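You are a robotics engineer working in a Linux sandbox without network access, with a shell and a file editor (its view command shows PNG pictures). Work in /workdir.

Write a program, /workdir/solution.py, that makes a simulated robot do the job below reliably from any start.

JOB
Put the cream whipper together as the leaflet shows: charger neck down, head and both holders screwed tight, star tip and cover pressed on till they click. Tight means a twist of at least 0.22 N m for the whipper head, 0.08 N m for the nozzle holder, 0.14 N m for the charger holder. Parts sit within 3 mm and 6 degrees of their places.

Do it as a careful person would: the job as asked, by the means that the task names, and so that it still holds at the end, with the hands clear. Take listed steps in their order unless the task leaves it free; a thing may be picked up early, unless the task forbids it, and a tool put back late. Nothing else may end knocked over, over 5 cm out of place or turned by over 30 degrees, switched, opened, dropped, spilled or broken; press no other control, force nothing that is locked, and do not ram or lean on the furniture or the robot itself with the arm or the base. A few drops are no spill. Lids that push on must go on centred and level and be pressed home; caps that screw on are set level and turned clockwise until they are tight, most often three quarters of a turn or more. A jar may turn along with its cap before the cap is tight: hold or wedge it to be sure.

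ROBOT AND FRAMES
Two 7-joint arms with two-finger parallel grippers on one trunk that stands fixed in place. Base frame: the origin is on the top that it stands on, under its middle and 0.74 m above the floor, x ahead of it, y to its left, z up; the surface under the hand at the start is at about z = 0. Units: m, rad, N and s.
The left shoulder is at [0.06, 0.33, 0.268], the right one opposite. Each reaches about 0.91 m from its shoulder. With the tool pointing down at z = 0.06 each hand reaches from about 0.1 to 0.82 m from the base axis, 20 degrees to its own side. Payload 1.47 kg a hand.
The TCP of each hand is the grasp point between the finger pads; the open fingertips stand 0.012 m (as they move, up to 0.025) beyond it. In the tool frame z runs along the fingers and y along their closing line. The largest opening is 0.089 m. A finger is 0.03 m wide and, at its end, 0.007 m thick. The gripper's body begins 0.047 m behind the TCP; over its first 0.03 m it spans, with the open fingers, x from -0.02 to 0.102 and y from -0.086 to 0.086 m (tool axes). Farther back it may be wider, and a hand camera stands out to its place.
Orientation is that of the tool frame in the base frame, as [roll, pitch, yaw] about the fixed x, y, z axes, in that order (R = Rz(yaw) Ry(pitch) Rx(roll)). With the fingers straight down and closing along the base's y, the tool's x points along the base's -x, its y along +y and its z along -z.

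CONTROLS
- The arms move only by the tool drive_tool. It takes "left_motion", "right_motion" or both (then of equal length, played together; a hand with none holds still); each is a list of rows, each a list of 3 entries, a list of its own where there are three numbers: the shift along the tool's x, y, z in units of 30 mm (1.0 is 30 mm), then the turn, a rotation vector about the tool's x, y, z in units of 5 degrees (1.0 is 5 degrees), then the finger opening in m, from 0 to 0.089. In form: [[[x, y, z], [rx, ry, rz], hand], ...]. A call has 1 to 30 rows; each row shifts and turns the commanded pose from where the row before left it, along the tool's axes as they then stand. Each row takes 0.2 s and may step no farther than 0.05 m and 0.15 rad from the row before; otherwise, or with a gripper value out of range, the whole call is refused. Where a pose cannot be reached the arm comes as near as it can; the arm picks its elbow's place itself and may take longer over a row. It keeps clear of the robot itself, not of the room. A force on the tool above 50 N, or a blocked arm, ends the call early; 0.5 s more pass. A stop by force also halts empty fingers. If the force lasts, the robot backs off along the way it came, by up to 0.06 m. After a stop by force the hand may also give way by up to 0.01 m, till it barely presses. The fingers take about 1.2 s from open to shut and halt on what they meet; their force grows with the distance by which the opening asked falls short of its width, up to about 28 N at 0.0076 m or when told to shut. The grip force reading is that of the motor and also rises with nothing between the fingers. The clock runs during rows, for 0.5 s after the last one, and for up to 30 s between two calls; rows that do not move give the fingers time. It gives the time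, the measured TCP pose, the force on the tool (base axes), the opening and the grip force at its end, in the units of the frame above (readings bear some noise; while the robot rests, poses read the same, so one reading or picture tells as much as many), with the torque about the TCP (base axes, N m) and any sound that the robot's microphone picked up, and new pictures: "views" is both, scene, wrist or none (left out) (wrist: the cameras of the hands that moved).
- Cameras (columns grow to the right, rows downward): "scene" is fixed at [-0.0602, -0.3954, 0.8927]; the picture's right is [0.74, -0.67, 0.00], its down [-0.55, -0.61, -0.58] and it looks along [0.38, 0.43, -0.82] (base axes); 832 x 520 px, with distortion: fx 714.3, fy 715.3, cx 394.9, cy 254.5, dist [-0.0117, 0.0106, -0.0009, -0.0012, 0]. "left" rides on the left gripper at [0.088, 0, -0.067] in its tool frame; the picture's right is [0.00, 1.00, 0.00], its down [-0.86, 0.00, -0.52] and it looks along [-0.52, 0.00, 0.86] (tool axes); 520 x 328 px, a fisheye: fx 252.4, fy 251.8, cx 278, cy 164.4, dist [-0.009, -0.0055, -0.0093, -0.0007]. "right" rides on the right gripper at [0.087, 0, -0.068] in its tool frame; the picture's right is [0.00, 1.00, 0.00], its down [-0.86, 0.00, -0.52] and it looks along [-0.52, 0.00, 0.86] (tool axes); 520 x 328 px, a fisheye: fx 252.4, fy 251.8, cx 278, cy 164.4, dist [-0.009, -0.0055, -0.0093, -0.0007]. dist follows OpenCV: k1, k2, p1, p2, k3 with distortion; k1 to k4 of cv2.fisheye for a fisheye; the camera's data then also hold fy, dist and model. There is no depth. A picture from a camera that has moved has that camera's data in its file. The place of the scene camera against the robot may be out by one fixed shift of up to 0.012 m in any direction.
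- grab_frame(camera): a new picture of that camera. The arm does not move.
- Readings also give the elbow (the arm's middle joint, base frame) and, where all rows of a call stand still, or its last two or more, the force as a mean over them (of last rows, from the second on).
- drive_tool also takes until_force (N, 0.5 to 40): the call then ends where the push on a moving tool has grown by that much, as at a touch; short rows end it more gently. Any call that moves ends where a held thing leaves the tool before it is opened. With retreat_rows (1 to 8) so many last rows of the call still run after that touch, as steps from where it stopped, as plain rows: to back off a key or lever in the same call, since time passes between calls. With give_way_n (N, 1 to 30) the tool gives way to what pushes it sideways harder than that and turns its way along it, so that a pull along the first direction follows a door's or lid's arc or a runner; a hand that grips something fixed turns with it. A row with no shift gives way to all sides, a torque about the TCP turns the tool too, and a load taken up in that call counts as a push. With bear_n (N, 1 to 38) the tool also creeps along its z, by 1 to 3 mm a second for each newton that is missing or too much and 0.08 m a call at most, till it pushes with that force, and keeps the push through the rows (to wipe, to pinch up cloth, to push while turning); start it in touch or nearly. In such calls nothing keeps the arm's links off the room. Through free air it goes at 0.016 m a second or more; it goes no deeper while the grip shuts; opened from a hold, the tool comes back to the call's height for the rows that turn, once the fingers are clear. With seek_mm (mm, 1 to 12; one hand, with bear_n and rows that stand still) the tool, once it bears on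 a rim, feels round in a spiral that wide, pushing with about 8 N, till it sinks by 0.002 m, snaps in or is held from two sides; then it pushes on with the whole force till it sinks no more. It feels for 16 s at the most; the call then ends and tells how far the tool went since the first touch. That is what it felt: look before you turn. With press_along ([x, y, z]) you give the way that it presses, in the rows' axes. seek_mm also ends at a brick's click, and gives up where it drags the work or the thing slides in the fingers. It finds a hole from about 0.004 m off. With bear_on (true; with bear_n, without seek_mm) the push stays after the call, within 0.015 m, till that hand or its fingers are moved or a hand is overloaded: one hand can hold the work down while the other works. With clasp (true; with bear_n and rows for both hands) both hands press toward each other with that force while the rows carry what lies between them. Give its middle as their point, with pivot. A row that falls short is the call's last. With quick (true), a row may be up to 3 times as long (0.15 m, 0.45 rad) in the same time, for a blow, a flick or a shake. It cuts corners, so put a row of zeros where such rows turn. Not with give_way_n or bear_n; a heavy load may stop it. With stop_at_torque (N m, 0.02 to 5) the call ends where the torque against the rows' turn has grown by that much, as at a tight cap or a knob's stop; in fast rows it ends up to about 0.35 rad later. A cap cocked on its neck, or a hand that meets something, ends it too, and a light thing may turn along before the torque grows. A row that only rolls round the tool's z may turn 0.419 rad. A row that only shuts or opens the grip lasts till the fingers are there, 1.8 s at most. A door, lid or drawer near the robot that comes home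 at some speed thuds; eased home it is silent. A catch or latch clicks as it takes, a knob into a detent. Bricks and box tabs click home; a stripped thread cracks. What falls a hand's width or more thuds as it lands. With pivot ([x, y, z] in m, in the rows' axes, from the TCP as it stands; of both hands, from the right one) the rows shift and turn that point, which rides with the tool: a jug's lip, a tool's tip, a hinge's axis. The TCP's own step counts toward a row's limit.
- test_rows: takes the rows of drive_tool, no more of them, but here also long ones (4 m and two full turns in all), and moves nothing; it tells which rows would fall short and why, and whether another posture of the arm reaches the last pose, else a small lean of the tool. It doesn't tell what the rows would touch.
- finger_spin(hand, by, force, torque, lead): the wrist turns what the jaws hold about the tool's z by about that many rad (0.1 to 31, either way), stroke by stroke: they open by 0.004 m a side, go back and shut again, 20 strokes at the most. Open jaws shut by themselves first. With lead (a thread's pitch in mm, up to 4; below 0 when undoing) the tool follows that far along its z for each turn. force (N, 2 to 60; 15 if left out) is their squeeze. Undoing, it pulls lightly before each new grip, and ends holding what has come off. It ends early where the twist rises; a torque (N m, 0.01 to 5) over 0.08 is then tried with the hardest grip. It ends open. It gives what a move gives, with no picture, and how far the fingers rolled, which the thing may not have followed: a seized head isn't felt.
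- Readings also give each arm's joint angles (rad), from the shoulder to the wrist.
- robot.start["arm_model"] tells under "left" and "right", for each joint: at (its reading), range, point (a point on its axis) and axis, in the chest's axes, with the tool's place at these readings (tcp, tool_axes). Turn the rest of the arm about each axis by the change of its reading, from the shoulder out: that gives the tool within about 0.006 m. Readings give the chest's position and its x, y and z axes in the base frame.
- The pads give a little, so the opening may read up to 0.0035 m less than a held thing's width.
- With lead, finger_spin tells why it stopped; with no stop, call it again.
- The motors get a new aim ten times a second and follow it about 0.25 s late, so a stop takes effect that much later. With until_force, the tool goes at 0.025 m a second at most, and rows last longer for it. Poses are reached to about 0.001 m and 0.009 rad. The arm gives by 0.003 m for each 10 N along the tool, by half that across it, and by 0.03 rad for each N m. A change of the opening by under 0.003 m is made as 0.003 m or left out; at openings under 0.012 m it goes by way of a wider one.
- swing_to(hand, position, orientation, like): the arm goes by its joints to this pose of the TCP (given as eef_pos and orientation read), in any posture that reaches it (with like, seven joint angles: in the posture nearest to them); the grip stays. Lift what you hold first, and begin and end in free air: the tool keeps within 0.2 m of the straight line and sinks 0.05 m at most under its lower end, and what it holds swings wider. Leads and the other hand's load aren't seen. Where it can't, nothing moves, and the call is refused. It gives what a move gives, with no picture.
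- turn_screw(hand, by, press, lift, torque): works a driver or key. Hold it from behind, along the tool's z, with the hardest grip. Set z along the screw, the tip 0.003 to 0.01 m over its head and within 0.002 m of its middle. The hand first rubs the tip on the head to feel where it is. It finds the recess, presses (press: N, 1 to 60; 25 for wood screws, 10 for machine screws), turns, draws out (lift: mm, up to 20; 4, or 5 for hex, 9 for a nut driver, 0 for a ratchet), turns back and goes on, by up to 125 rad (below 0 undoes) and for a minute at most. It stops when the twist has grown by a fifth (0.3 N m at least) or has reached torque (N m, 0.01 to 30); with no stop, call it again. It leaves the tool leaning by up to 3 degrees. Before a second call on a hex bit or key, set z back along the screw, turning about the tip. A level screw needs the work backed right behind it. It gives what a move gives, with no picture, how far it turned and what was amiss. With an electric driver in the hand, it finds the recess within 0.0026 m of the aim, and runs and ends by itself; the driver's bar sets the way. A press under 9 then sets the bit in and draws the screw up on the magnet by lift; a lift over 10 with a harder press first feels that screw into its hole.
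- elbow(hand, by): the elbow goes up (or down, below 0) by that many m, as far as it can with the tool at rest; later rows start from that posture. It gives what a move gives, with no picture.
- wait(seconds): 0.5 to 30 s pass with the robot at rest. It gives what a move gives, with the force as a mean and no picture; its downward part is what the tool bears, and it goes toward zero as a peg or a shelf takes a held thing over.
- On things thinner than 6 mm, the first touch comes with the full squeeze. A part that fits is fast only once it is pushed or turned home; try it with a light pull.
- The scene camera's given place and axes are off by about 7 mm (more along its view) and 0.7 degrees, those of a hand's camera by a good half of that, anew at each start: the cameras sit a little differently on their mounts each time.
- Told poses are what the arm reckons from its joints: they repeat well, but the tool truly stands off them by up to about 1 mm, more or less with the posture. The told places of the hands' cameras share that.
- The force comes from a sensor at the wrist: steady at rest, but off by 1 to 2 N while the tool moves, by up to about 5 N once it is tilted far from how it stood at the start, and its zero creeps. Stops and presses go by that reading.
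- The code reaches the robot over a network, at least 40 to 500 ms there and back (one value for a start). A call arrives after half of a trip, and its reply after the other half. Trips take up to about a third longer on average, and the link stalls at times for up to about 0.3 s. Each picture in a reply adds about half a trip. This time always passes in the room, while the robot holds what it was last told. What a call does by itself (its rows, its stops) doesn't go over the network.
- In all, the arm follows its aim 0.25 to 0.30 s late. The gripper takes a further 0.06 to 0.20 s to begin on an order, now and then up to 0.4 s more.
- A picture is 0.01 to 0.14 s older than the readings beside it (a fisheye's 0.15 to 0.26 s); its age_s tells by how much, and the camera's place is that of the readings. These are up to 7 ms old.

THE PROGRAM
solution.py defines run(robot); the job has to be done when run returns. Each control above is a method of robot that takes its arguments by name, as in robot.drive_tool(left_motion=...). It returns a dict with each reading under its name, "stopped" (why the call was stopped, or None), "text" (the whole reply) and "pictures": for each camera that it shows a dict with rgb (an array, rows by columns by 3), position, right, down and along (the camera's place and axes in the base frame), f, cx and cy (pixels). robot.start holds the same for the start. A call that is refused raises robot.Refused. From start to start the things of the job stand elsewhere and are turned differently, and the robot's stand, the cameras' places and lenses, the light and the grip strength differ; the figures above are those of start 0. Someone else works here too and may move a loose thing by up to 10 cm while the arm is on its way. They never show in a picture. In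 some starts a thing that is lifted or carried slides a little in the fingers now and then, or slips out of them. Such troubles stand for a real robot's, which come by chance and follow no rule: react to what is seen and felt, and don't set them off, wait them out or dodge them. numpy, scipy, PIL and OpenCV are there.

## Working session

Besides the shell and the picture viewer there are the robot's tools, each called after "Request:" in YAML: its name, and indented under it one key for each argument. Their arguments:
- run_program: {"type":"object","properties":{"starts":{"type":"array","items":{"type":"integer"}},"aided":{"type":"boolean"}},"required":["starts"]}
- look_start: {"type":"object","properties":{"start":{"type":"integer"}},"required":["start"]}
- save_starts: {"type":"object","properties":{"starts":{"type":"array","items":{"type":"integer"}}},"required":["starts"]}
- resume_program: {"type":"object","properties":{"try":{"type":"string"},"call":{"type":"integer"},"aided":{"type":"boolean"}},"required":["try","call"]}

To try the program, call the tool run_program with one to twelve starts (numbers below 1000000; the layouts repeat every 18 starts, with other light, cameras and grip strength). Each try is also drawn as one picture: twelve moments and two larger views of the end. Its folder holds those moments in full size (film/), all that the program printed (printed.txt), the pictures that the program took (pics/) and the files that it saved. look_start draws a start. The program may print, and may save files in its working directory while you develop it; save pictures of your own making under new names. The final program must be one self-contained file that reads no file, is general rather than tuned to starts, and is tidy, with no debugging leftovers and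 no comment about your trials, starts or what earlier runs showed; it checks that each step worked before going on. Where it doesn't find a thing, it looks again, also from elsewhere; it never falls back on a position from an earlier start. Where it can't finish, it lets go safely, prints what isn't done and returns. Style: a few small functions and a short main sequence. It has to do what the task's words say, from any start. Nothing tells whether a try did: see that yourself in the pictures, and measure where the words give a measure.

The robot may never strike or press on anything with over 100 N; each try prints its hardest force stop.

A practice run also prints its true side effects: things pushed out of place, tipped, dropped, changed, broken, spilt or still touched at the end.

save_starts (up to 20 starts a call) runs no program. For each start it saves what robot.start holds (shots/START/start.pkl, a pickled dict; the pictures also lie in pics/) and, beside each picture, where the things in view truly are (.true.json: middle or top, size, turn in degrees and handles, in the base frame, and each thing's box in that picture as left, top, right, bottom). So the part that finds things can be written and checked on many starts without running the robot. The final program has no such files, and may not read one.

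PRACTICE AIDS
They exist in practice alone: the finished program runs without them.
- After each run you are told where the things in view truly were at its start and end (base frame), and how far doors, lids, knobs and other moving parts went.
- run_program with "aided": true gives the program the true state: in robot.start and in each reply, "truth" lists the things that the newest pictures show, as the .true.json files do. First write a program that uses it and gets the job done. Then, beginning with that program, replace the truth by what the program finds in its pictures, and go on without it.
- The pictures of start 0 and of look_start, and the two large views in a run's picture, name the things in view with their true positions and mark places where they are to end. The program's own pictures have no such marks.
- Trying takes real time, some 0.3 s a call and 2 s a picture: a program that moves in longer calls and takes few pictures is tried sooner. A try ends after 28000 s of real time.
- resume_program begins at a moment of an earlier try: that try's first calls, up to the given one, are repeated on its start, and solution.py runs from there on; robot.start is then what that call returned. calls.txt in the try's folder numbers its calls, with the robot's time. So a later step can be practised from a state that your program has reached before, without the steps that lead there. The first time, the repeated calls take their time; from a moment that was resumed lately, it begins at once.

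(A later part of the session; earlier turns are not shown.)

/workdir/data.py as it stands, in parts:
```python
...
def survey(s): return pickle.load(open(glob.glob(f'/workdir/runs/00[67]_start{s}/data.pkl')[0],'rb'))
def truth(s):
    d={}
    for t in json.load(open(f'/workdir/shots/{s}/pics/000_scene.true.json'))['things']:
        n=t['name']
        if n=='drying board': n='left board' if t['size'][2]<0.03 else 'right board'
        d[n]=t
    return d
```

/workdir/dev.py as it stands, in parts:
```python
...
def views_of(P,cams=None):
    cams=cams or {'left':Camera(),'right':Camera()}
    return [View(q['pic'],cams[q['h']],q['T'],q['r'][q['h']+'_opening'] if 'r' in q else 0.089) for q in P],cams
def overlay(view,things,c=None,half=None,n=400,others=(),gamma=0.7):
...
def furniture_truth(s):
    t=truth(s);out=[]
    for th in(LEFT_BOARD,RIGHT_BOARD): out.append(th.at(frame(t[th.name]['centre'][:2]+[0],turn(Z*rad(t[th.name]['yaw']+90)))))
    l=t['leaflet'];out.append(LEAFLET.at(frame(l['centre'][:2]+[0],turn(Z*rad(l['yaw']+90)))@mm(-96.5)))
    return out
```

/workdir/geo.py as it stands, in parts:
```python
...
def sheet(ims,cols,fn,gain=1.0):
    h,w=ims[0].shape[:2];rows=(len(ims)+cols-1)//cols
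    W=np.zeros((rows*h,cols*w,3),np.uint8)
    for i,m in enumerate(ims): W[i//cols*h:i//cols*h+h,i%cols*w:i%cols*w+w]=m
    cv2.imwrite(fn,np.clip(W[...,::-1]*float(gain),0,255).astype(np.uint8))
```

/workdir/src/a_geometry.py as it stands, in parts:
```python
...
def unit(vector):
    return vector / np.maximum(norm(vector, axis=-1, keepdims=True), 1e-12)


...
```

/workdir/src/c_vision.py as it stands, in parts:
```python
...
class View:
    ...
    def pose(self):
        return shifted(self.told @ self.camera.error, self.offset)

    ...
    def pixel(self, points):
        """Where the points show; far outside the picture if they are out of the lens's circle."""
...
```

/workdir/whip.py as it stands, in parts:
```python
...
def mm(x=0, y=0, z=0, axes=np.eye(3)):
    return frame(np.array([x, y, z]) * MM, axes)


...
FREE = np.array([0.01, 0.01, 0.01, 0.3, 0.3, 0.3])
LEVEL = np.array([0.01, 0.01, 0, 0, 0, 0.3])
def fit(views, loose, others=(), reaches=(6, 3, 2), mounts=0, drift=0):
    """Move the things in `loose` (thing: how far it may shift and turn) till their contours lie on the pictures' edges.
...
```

```bash
cd /workdir; cat src/c_vision.py; cat kin.py; cat lib0.py; cat exp.py; cat dev.py; cat data.py; cat geo.py
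```

```text
# ---------------------------------------------------------------- pictures

class Camera:
    """What is learnt about one hand camera: its place on the tool and its colours."""

    def __init__(self):
        self.error = np.eye(4)


class View:
    """One picture of a hand camera."""

    def __init__(self, picture, camera, tool, opening):
        self.lens, self.camera = picture, camera
        self.told = frame(picture["position"], Rotation.from_matrix(
            np.array([picture[key] for key in ("right", "down", "along")]).T).as_matrix())
        self.offset = np.zeros(3)
        self.light = np.log(cv2.GaussianBlur(picture["rgb"].astype(np.float32), (0, 0), 0.7) + 20)
        tone = self.light @ np.float32([[0.5, 1.4, 0.6], [0.5, -1.4, 0.6], [0.3, 0, -1.2]])
        self.slopes = [cv2.Sobel(tone, -1, 1 - k, k, scale=1 / 8) for k in (0, 1)]
        self.hand = gripper(round(opening / MM)).at(tool)

    @property
    def pose(self):
        return shifted(self.told @ self.camera.error, self.offset)

    @property
    def eye(self):
        return self.pose[:3, 3]

    def pixel(self, points):
        """Where the points show; far outside the picture if they are out of the lens's circle."""
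        pose, lens = self.pose, self.lens
        local = (points - pose[:3, 3]) @ pose[:3, :3]
        aside = np.hypot(local[..., 0], local[..., 1])
        angle = np.arctan2(aside, local[..., 2])
        scale = angle * np.polyval([*lens["dist"][::-1], 1], angle ** 2) / np.maximum(aside, 1e-9)
        pixels = local[..., :2] * scale[..., None] * [lens["f"], lens["fy"]] + [lens["cx"], lens["cy"]]
        return np.where(angle[..., None] < 1.03, pixels, -99)

    def clear(self):
        """The pixels that the camera's own hand does not cover."""
        mask = np.zeros(self.light.shape[:2], np.uint8)
        for box, at in self.hand.solids[:9]:
            pixels = self.pixel(place(self.hand.pose @ at, box.surface))
            pixels = pixels[pixels[:, 0] > -99]
            if len(pixels) > 2:
                cv2.fillConvexPoly(mask, cv2.convexHull(pixels.round().astype(np.int32)), 1)
        mask[[0, -1]] = mask[:, [0, -1]] = 1
        return cv2.distanceTransform(1 - mask, cv2.DIST_L2, 3)

    @staticmethod
    def sample(image, pixels):
        flat = pixels.reshape(-1, 2).astype(np.float32)
        rows = np.resize(flat, (len(flat) // 1024 + 1, 1024, 2))
        values = cv2.remap(image, rows, None, cv2.INTER_LINEAR).reshape(-1, *image.shape[2:])
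        return values[:len(flat)].reshape(*pixels.shape[:-1], *image.shape[2:])

    def hidden(self, points, things):
        """Which of the points lie behind one of the things."""
        towards, hidden = unit(self.eye - points), np.zeros(len(points), bool)
        for thing in things:
            along = ((thing.centre - points) * towards).sum(1)
            near = (norm(points + along[:, None] * towards - thing.centre, axis=1) < thing.size) & ~hidden
            if near.any():
                steps = np.linspace(0, 1, 40) ** 1.6
                first = np.maximum(along[near] - thing.size, 0.7 * MM)
                last = np.clip(along[near] + thing.size, 0.7 * MM, norm(self.eye - points[near], axis=1) - 0.02)
                path = (first[:, None] + (last - first)[:, None] * steps)[..., None] * towards[near, None]
                hidden[near] = thing.gap(points[near, None] + path, 0).min(1) < -0.15 * MM
        return hidden


class Edges:
    """The edges that a view shows across a thing's expected contour, up to `reach` pixels from it."""

    def __init__(self, view, thing, others, reach, margin=3):
        self.view, self.thing = view, thing
        points, tangents = thing.contour(view.eye)
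        keep = view.sample(view.clear, view.pixel(points)) > margin
        keep[keep] = ~view.hidden(points[keep], [thing, *others])
        self.points, tangents = points[keep], tangents[keep]
        self.pixels = view.pixel(self.points)
        rate = (view.pixel(self.points[:, None] + 1e-5 * np.eye(3)) - self.pixels[:, None]) / 1e-5
        along = unit(np.einsum("nk,nkp->np", tangents, rate))
        self.across = along @ [[0, 1], [-1, 0]]
        self.rate = np.einsum("nkp,np->nk", rate, self.across)
        steps = np.arange(-reach - 1, reach + 1.1, 0.5)
        spots = (self.pixels[:, None, None] + steps[:, None, None] * self.across[:, None, None]
                 + np.array([[-1.2], [0], [1.2]]) * along[:, None, None])
        slope = np.stack([view.sample(image, spots).mean(2) for image in view.slopes], -1)
        strength = norm(np.einsum("nscp,np->nsc", slope, self.across), axis=-1)
        aslant = norm(np.einsum("nscp,np->nsc", slope, along), axis=-1)
        before, here, after = strength[:, :-2], strength[:, 1:-1], strength[:, 2:]
        peak = (here > before) & (here >= after)
        self.offsets = steps[1:-1] + peak * 0.25 * (after - before) / np.maximum(2 * here - before - after, 1e-9)
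        clean = np.maximum(here - 1.5 * aslant[:, 1:-1], 0) ** 2
        self.weights = peak * clean / (clean + 0.035 ** 2)

    def nearest(self, expected, width):
        """For each point, where its edge lies and how far that can be trusted."""
        share = self.weights * np.exp(-0.5 * ((self.offsets - expected[:, None]) / width) ** 2)
        total = share.sum(1)
        return (share * self.offsets).sum(1) / np.maximum(total, 1e-9), total / (total + 0.3)

    def match(self):
        return (self.weights * np.exp(-0.5 * (self.offsets / 0.8) ** 2)).max(1, initial=0)


FREE = np.array([0.01, 0.01, 0.01, 0.3, 0.3, 0.3])
LEVEL = np.array([0.01, 0.01, 0, 0, 0, 0.3])


def fit(views, loose, others=(), reaches=(6, 3, 2), mounts=0, drift=0):
    """Move the things in `loose` (thing: how far it may shift and turn) till their contours lie on the pictures' edges.

    With `mounts` the cameras may also move on their tools, and with `drift` each picture's place may shift by that much.
    Returns how well each thing matches, from 0 to 1.
    """
    things, cameras = list(loose), list(dict.fromkeys(view.camera for view in views))
    slack = np.concatenate([*loose.values(), np.tile(mounts * np.array([4 * MM] * 3 + [0.01] * 3), len(cameras)),
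                            np.tile([drift] * 3 + [0] * 3, len(views))])
    moved = np.zeros(len(slack))
    for reach in reaches:
        found = [Edges(view, thing, [other for other in (*things, *others) if other is not thing], reach, reach + 1)
                 for thing in things for view in views]
        blocks = []
        for edges in found:
            block = np.zeros((len(edges.points), len(slack) // 6, 6))
            pose, rate = edges.view.pose, edges.rate
            block[:, things.index(edges.thing)] = np.c_[rate, np.cross(edges.points - edges.thing.centre, rate)]
            block[:, len(things) + cameras.index(edges.view.camera)] = -np.c_[
                rate @ pose[:3, :3], np.cross(edges.points - pose[:3, 3], rate) @ pose[:3, :3]]
            block[:, len(things) + len(cameras) + views.index(edges.view), :3] = -rate
            blocks.append(block.reshape(-1, len(slack))[:, slack > 0] * slack[slack > 0])
        rates, step = np.vstack(blocks), np.zeros((slack > 0).sum())
        for width in np.geomspace(reach * 0.6, max(0.6, reach * 0.2), 8):
            seen, trust = map(np.concatenate, zip(*[e.nearest(b @ step, width) for e, b in zip(found, blocks)]))
            weighed = rates.T * trust / (3 * width ** 2)
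            step = np.linalg.solve(weighed @ rates + np.eye(len(step)), weighed @ seen - moved[slack > 0])
        change = np.zeros(len(slack))
        change[slack > 0] = step
        moved += change
        twists = iter((change * slack).reshape(-1, 6))
        for thing, twist in zip(things, twists):
            thing.pose = twisted(thing.pose, twist, thing.centre)
        for camera, twist in zip(cameras, twists):
            camera.error = camera.error @ frame(twist[:3], turn(twist[3:]))
        for view, twist in zip(views, twists):
            view.offset = view.offset + twist[:3]
    return [match(views, thing, [other for other in (*things, *others) if other is not thing]) for thing in things]


def match(views, thing, others=()):
    values = np.concatenate([Edges(view, thing, others, 2).match() for view in views])
    return values.sum() / (len(values) + 10)
import numpy as np
from scipy.spatial.transform import Rotation as Rot
def frame(p=(0,0,0),R=np.eye(3)):
    T=np.eye(4);T[:3,:3]=R;T[:3,3]=p;return T
def turn(v): return Rot.from_rotvec(v).as_matrix()
def pose(r,h): return frame(r[h+'_eef_pos'],Rot.from_euler('xyz',r[h+'_orientation']).as_matrix())
class Chain:
    def __init__(s,start,side):
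        m=start['arm_model'][side];o=np.array(start['chest position'])
        s.at=np.array(m['at']);s.lo,s.hi=np.array(m['range']).T
        s.pt=np.array(m['point'])+o;s.ax=np.array(m['axis']);s.ax/=np.linalg.norm(s.ax,axis=1)[:,None]
        s.tool=frame(np.array(m['tcp'])+o,Rot.from_matrix(np.array(m['tool_axes']).T).as_matrix())
    def links(s,q):
        q=np.atleast_2d(q);T=np.tile(np.eye(4),(len(q),1,1));out=[]
        for j in range(7):
            S=np.tile(np.eye(4),(len(q),1,1));S[:,:3,:3]=turn((q[:,j]-s.at[j])[:,None]*s.ax[j]);S[:,:3,3]=s.pt[j]-S[:,:3,:3]@s.pt[j]
            T=T@S;out.append(T)
        return np.stack(out,1)
    def solve(s,T,q,rest,n=60):
        q=q.copy()
        for it in range(n):
            L=s.links(q);E=L[:,6]@s.tool
            e=np.c_[T[...,:3,3]-E[:,:3,3],0.3*Rot.from_matrix(T[...,:3,:3]@E[:,:3,:3].transpose(0,2,1)).as_rotvec()]
            a=np.einsum('njab,jb->nja',L[...,:3,:3],s.ax);p=np.einsum('njab,jb->nja',L[...,:3,:3],s.pt)+L[...,:3,3]
            J=np.concatenate([np.cross(a,E[:,None,:3,3]-p),0.3*a],2).transpose(0,2,1)
            pull=(rest-q)*np.array([1,1,1,.3,1,.3,0])*(0.1 if it<n-15 else 0)
            dq=pull+(J.transpose(0,2,1)@np.linalg.solve(J@J.transpose(0,2,1)+1e-4*np.eye(6),e[...,None]-J@pull[...,None]))[...,0]
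            q=np.clip(q+dq/np.maximum(1,np.abs(dq).max(1,keepdims=True)/0.4),s.lo+0.1,s.hi-0.1)
        return q,np.linalg.norm(e,axis=1)<1e-3
import numpy as np, time
from scipy.spatial.transform import Rotation as Rot
def T_of(p,R):
    T=np.eye(4);T[:3,:3]=R;T[:3,3]=p;return T
def pose(r,h): return T_of(r[h+'_eef_pos'],Rot.from_euler('xyz',r[h+'_orientation']).as_matrix())
def rows_to(A,B,op,step=0.03,ang=0.12):
    d=np.linalg.norm(B[:3,3]-A[:3,3]); rv=Rot.from_matrix(A[:3,:3].T@B[:3,:3]).as_rotvec()
    n=max(1,int(np.ceil(d/step)),int(np.ceil(np.linalg.norm(rv)/ang)))
    rows=[];R=A[:3,:3]
    for i in range(n):
        rows.append([list(R.T@(B[:3,3]-A[:3,3])/n/0.03),list(rv/n/np.radians(5)),op])
        R=R@Rot.from_rotvec(rv/n).as_matrix()
    return rows
CAM=T_of([0.088,0,-0.067],np.array([[0,1,0],[-0.857,0,-0.515],[-0.515,0,0.857]]).T)
def look_pose(target,along,down,dist):
    z=np.array(along,float);z/=np.linalg.norm(z);y=np.array(down,float);y-=z*(y@z);y/=np.linalg.norm(y)
    C=T_of(np.array(target)-z*dist,np.array([np.cross(y,z),y,z]).T)
    T=C@np.linalg.inv(CAM);T[:3,:3]=Rot.from_matrix(T[:3,:3]).as_matrix();return T
class B:
    def __init__(s,robot): s.robot=robot;s.r=robot.start
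    def go(s,h,T,op=0.089,views='none',**k):
        rows=rows_to(pose(s.r,h),T,op)
        while rows:
            s.r=s.robot.drive_tool(**{h+'_motion':rows[:30]},views=views if len(rows)<=30 else 'none',**k);rows=rows[30:]
        P=pose(s.r,h)
        print(h,'err',np.round((P[:3,3]-T[:3,3])*1e3,1),np.round(np.degrees(Rot.from_matrix(P[:3,:3]@T[:3,:3].T).as_rotvec()),2),s.r['stopped'],np.round(s.r[h+'_joint angles'],2))
        return s.r
import sys; sys.path.insert(0,'/workdir')
from kin import *
from lib0 import rows_to,look_pose,CAM
import pickle
DOWN=np.diag([-1.,1,-1])
REST=np.array([0.6,-0.2,0,2,0,1.4,0])
class X:
    def __init__(s,robot):
        s.robot=robot;s.r=robot.start;s.P=[]
        s.ch={h:Chain(robot.start,h) for h in('left','right')} if 'arm_model' in robot.start else None
        s.op={h:0.089 for h in('left','right')}
    def ik(s,h,T):
        rng=np.random.default_rng(0);q0=REST+rng.normal(size=(24,7))*[.5,.3,.4,.3,.4,.3,0];q0[:,6]=rng.uniform(-3,3,24)
        q,ok=s.ch[h].solve(T,q0,REST)
        c=np.linalg.norm((q-REST)*[1,1,1,.3,1,.3,.1],axis=1)+100*~ok
        return q[c.argmin()] if ok.any() else None
    def swing(s,h,T):
        q=s.ik(h,T)
        if q is None: print('no ik',h,T[:3,3]);return False
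        t=s.r['time']
        try: s.r=s.robot.swing_to(hand=h,position=list(T[:3,3]),orientation=list(Rot.from_matrix(T[:3,:3]).as_euler('xyz')),like=list(q))
        except s.robot.Refused as e: print('refused',h,np.round(T[:3,3],3),e);return False
        P=pose(s.r,h)
        print(h,np.round(T[:3,3],3),'dt %.1f'%(s.r['time']-t),'err',np.round((P[:3,3]-T[:3,3])*1e3,1),np.round(np.degrees(Rot.from_matrix(P[:3,:3]@T[:3,:3].T).as_rotvec()),2),s.r['stopped'],np.round(q,2),np.round(s.r[h+'_joint angles']-q,2))
        return True
    def go(s,h,T,op=None,step=0.03,**k):
        if op is not None: s.op[h]=op
        rows=rows_to(pose(s.r,h),T,s.op[h],step)
        while rows:
            s.r=s.robot.drive_tool(**{h+'_motion':rows[:30]},**k);rows=rows[30:]
        return s.r
    def still(s,h,op=None,n=2,**k):
        if op is not None: s.op[h]=op
        s.r=s.robot.drive_tool(**{h+'_motion':[[[0,0,0],[0,0,0],s.op[h]]]*n},**k);return s.r
    def shot(s,h,tag=''):
        s.r=s.robot.wait(seconds=0.5);r=s.robot.grab_frame(camera=h)
        s.P.append(dict(tag=tag,h=h,T=pose(s.r,h),pic=r['pictures'][h],r={k:v for k,v in s.r.items() if k!='pictures'},truth=r.get('truth')));return r
    def save(s,fn='data.pkl'): pickle.dump(s.P,open(fn,'wb'))
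def look(target,az,el,dist,roll=0):
    a,e=np.radians([az,el]);al=np.array([np.cos(a)*np.cos(e),np.sin(a)*np.cos(e),-np.sin(e)])
    d=np.array([np.cos(a)*np.sin(e),np.sin(a)*np.sin(e),np.cos(e)])
    return look_pose(target,al,turn(al*np.radians(roll))@d,dist)
from whip import *
from data import *
import geo,time
np.set_printoptions(precision=2,suppress=True,linewidth=200)
def views_of(P,cams=None):
    cams=cams or {'left':Camera(),'right':Camera()}
    return [View(q['pic'],cams[q['h']],q['T'],q['r'][q['h']+'_opening'] if 'r' in q else 0.089) for q in P],cams
def overlay(view,things,c=None,half=None,n=400,others=(),gamma=0.7):
    rgb=(255*(view.lens['rgb']/255.)**gamma).astype(np.uint8)
    if c is None: k=2;o=np.zeros(2);im=cv2.resize(rgb,None,fx=2,fy=2,interpolation=cv2.INTER_CUBIC);f=lambda p:(p+0.5)*2-0.5
    else:
        pc=view.pixel(np.array(c,float));k=n/2/(half*252/norm(view.eye-c))
        M=np.array([[k,0,n/2-k*pc[0]],[0,k,n/2-k*pc[1]]]);im=cv2.warpAffine(rgb,M,(n,n),flags=cv2.INTER_CUBIC);f=lambda p:p*k+M[:,2]
    for t in things:
        e=Edges(view,t,[o for o in (*things,*others) if o is not t],2)
        for p,m in zip(f(e.pixels),e.match()):
            cv2.circle(im,tuple(np.round(p*16).astype(int)),14,(0,255,0) if m>0.4 else (255,0,255),-1,cv2.LINE_AA,4)
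    return im
def furniture_truth(s):
    t=truth(s);out=[]
    for th in(LEFT_BOARD,RIGHT_BOARD): out.append(th.at(frame(t[th.name]['centre'][:2]+[0],turn(Z*rad(t[th.name]['yaw']+90)))))
    l=t['leaflet'];out.append(LEAFLET.at(frame(l['centre'][:2]+[0],turn(Z*rad(l['yaw']+90)))@mm(-96.5)))
    return out
import pickle,json,glob,numpy as np
def survey(s): return pickle.load(open(glob.glob(f'/workdir/runs/00[67]_start{s}/data.pkl')[0],'rb'))
def truth(s):
    d={}
    for t in json.load(open(f'/workdir/shots/{s}/pics/000_scene.true.json'))['things']:
        n=t['name']
        if n=='drying board': n='left board' if t['size'][2]<0.03 else 'right board'
        d[n]=t
    return d
import numpy as np, cv2, pickle
def camT(p):
    T=np.eye(4);T[:3,:3]=np.array([p['right'],p['down'],p['along']]).T;T[:3,3]=p['position'];return T
def proj_cam(p,X):
    r=np.hypot(X[...,0],X[...,1]);th=np.arctan2(r,X[...,2]);k=p['dist'];t2=th*th
    d=th*(1+t2*(k[0]+t2*(k[1]+t2*(k[2]+t2*k[3]))))/np.maximum(r,1e-12)
    return np.stack([p['f']*X[...,0]*d+p['cx'],p['fy']*X[...,1]*d+p['cy']],-1)
def proj(p,X,C=None):
    C=camT(p) if C is None else C
    return proj_cam(p,(np.asarray(X)-C[:3,3])@C[:3,:3])
def rect(p,c,half,n=400,up=(0,0,1),C=None):
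    C=camT(p) if C is None else C
    z=np.array(c)-C[:3,3];z/=np.linalg.norm(z);y=-np.array(up,float);y-=z*(y@z);y/=np.linalg.norm(y);x=np.cross(y,z)
    g=np.linspace(-half,half,n);X=np.array(c)+g[None,:,None]*x+g[:,None,None]*y
    uv=proj(p,X,C).astype(np.float32)
    return cv2.remap(p['rgb'],uv[...,0],uv[...,1],cv2.INTER_CUBIC)
def sheet(ims,cols,fn,gain=1.0):
    h,w=ims[0].shape[:2];rows=(len(ims)+cols-1)//cols
    W=np.zeros((rows*h,cols*w,3),np.uint8)
    for i,m in enumerate(ims): W[i//cols*h:i//cols*h+h,i%cols*w:i%cols*w+w]=m
    cv2.imwrite(fn,np.clip(W[...,::-1]*float(gain),0,255).astype(np.uint8))
```

```bash
cd /workdir; cat > t1.py <<'E'
from dev import *
P=pickle.load(open('runs/004_start0/close.pkl','rb'))
for i,q in enumerate(P): print(i,q['tag'],q['h'],np.round(q['T'][:3,3],3))
t=truth(0)
for k,v in t.items(): print(k,{a:b for a,b in v.items() if a not in('name','box')})
E
python t1.py; ls v runs
```

```text
0 leaf right [ 0.62 -0.15  0.24]
1 leaf right [ 0.62 -0.07  0.24]
2 leaf right [0.62 0.01 0.24]
3 leaf right [0.58 0.1  0.17]
4 leaf right [0.58 0.01 0.17]
5 leaf right [ 0.58 -0.07  0.17]
6 leaf right [ 0.58 -0.15  0.17]
7 leaf right [ 0.58 -0.23  0.17]
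8 leaf right [ 0.54 -0.04  0.1 ]
9 leaf right [0.54 0.1  0.1 ]
10 nozzle right [ 0.52 -0.3   0.08]
11 nozzle right [ 0.47 -0.3   0.09]
12 nozzle right [ 0.48 -0.31  0.09]
13 nozzle right [ 0.48 -0.29  0.09]
14 cover right [ 0.43 -0.28  0.08]
15 cover right [ 0.39 -0.28  0.09]
16 cover right [ 0.39 -0.29  0.09]
17 cover right [ 0.39 -0.27  0.09]
18 charger right [ 0.48 -0.16  0.11]
19 charger right [ 0.44 -0.16  0.12]
20 charger right [ 0.44 -0.17  0.12]
21 charger right [ 0.44 -0.15  0.12]
22 piston right [ 0.27 -0.22  0.1 ]
23 piston right [ 0.22 -0.22  0.1 ]
24 piston right [ 0.23 -0.22  0.1 ]
25 piston right [ 0.23 -0.21  0.1 ]
26 bottle left [ 0.34 -0.07  0.18]
27 bottle left [ 0.29 -0.07  0.18]
28 bottle left [ 0.3  -0.06  0.18]
29 bottle left [ 0.3  -0.08  0.18]
30 head left [0.45 0.03 0.13]
31 head left [0.4  0.03 0.14]
32 head left [0.4  0.04 0.14]
33 head left [0.4  0.02 0.14]
34 gasket left [0.46 0.18 0.08]
35 gasket left [0.41 0.18 0.09]
36 gasket left [0.41 0.19 0.09]
37 gasket left [0.41 0.17 0.09]
38 tube left [0.4  0.28 0.09]
39 tube left [0.36 0.28 0.1 ]
40 tube left [0.36 0.28 0.1 ]
41 tube left [0.36 0.27 0.1 ]
whipper bottle {'centre': [0.305, -0.066, 0.059], 'size': [0.058, 0.058, 0.118], 'yaw': -94.0, 'tilt': 0, 'foot_top_z': [0.0, 0.118]}
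grip sleeve {'centre': [0.246, 0.06, 0.032], 'size': [0.059, 0.059, 0.045], 'yaw': 81.0, 'tilt': 0, 'foot_top_z': [0.009, 0.054]}
measuring tube {'centre': [0.369, 0.275, 0.019], 'size': [0.042, 0.042, 0.049], 'yaw': 159.0, 'tilt': 82, 'foot_top_z': [-0.008, 0.047]}
gasket {'centre': [0.42, 0.18, 0.022], 'size': [0.043, 0.043, 0.005], 'yaw': 90.0, 'tilt': 0, 'foot_top_z': [0.019, 0.024]}
valve piston {'centre': [0.225, -0.195, 0.028], 'size': [0.01, 0.01, 0.038], 'yaw': 81.0, 'tilt': 0, 'foot_top_z': [0.009, 0.047]}
cream charger {'centre': [0.449, -0.16, 0.033], 'size': [0.018, 0.018, 0.065], 'yaw': -91.0, 'tilt': 0, 'foot_top_z': [0.0, 0.065]}
whipper head {'centre': [0.411, 0.027, 0.038], 'size': [0.058, 0.079, 0.057], 'yaw': -158.0, 'tilt': 0, 'foot_top_z': [0.009, 0.066]}
nozzle holder {'centre': [0.484, -0.302, 0.021], 'size': [0.023, 0.023, 0.038], 'yaw': 72.0, 'tilt': 90, 'foot_top_z': [0.009, 0.032]}
charger holder {'centre': [0.24, -0.263, 0.024], 'size': [0.03, 0.03, 0.07], 'yaw': -20.0, 'tilt': 90, 'foot_top_z': [0.009, 0.039]}
star tip {'centre': [0.519, -0.245, 0.008], 'size': [0.02, 0.019, 0.036], 'yaw': 34.0, 'tilt': 100, 'foot_top_z': [-0.008, 0.025]}
tip cover {'centre': [0.396, -0.278, 0.019], 'size': [0.02, 0.02, 0.029], 'yaw': 141.0, 'tilt': 90, 'foot_top_z': [0.009, 0.029]}
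left board {'centre': [0.365, 0.13, 0.012], 'size': [0.2, 0.27, 0.023], 'yaw': -90.0, 'tilt': 0, 'foot_top_z': [0.0, 0.023]}
right board {'centre': [0.358, -0.274, 0.019], 'size': [0.2, 0.27, 0.037], 'yaw': -89.0, 'tilt': 0, 'foot_top_z': [0.0, 0.037]}
leaflet {'centre': [0.63, -0.07, 0.133], 'size': [0.42, 0.193, 0.265], 'yaw': -90.0, 'tilt': 0, 'foot_top_z': [0.0, 0.265]}
runs:
002_start11
003_start0
004_start0
005_start0
006_start0
006_start1
006_start2
006_start3
006_start4
006_start5
006_start6
006_start7
006_start8
007_start10
007_start11
007_start12
007_start13
007_start14
007_start15
007_start16
007_start17
007_start9
008_start0

v:
a.png
b.png
sc0.png
sc1.png
sc2.png
```

```bash
cd /workdir; cat > cal0.py <<'E'
from dev import *
def calibrate(s):
    V,cams=views_of(survey(s)); F=furniture_truth(s)
    F[2].pose=F[2].pose@mm(0,0,2.5)
    fit(V,{F[0]:LEVEL,F[1]:LEVEL,F[2]:FREE},reaches=(14,8,4),mounts=1)
    for v in V: v.__dict__.pop('clear',None)
    m=fit(V,{F[0]:LEVEL,F[1]:LEVEL,F[2]:FREE},reaches=(3,2),mounts=1)
    return V,cams,F,m
if __name__=='__main__':
    V,cams,F,m=calibrate(0);print(m,[c.error[:3,3]*1e3 for c in cams.values()])
    ims=[]
    for v in (V[0],V[8]):
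        im=overlay(v,F);c=cv2.resize((v.clear>0).astype(np.uint8),None,fx=2,fy=2)
        cs,_=cv2.findContours(c,cv2.RETR_LIST,cv2.CHAIN_APPROX_NONE);cv2.drawContours(im,cs,-1,(0,255,255),1);ims.append(im)
    geo.sheet(ims,1,'v/a.png')
E
python cal0.py
```

```text
[np.float64(0.7302999236859337), np.float64(0.7509168087315483), np.float64(0.8424475795195175)] [array([5.06, 8.04, 0.28]), array([6.71, 4.64, 2.95])]
```

View /workdir/v/a.png

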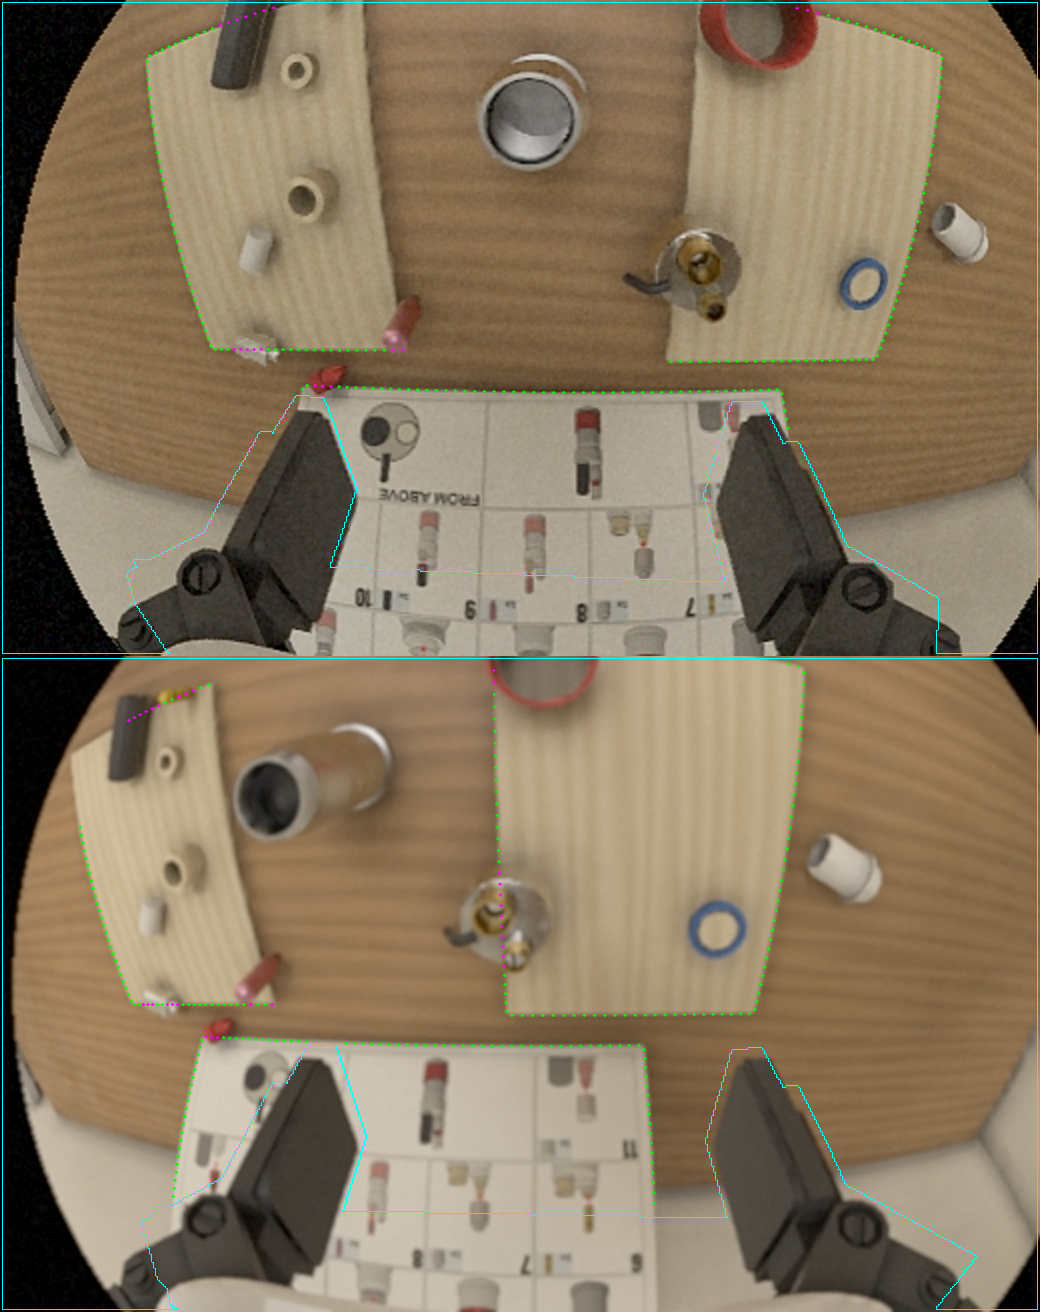

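```bash
cd /workdir; cat > t2.py <<'E'
from cal0 import *
V,cams,F,m=calibrate(0)
pickle.dump({h:c.error for h,c in cams.items()},open('cam0.pkl','wb'))
P=pickle.load(open('runs/004_start0/close.pkl','rb'))
W,_=views_of(P,cams);t=truth(0)
names={'nozzle':'nozzle holder','cover':'tip cover','charger':'cream charger','piston':'valve piston','bottle':'whipper bottle','head':'whipper head','gasket':'gasket','tube':'measuring tube'}
def rect(v,c,half,n=400,up=Z):
    z=unit(np.array(c)-v.eye);y=unit(-up+z*(up@z));x=np.cross(y,z);g=np.linspace(-half,half,n)
    uv=v.pixel(np.array(c)+g[None,:,None]*x+g[:,None,None]*y).astype(np.float32)
    im=cv2.remap(v.lens['rgb'],uv[...,0],uv[...,1],cv2.INTER_CUBIC)
    return (255*(im/255.)**0.75).astype(np.uint8)
if __name__=='__main__':
  import sys
  ims=[]
  for q,v in zip(P,W):
    if q['tag'] in sys.argv[1:]:
        tt=t[names[q['tag']]];ims.append(rect(v,tt['centre'],max(tt['size'])*0.65,330))
  geo.sheet(ims,4,'v/a.png')
E
python t2.py nozzle cover piston head
```

```text
(no output)
```

View /workdir/v/a.png

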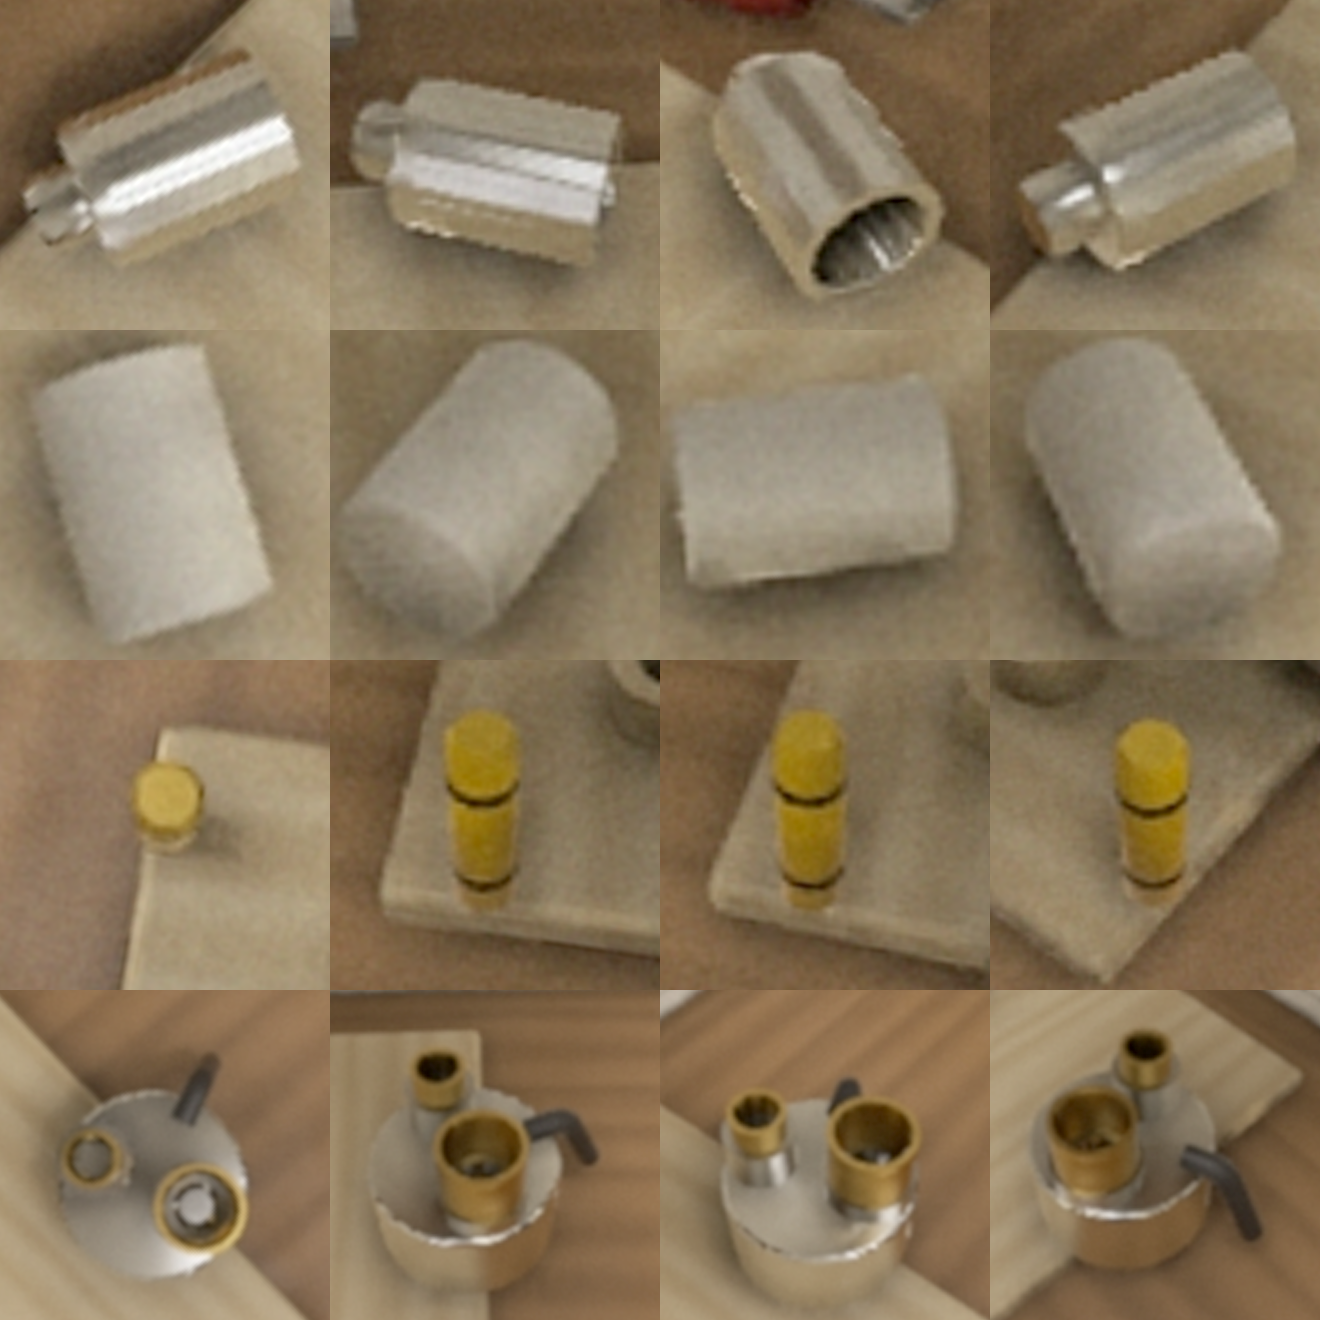

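```bash
cd /workdir; python t2.py charger tube gasket bottle
```

```text
(no output)
```

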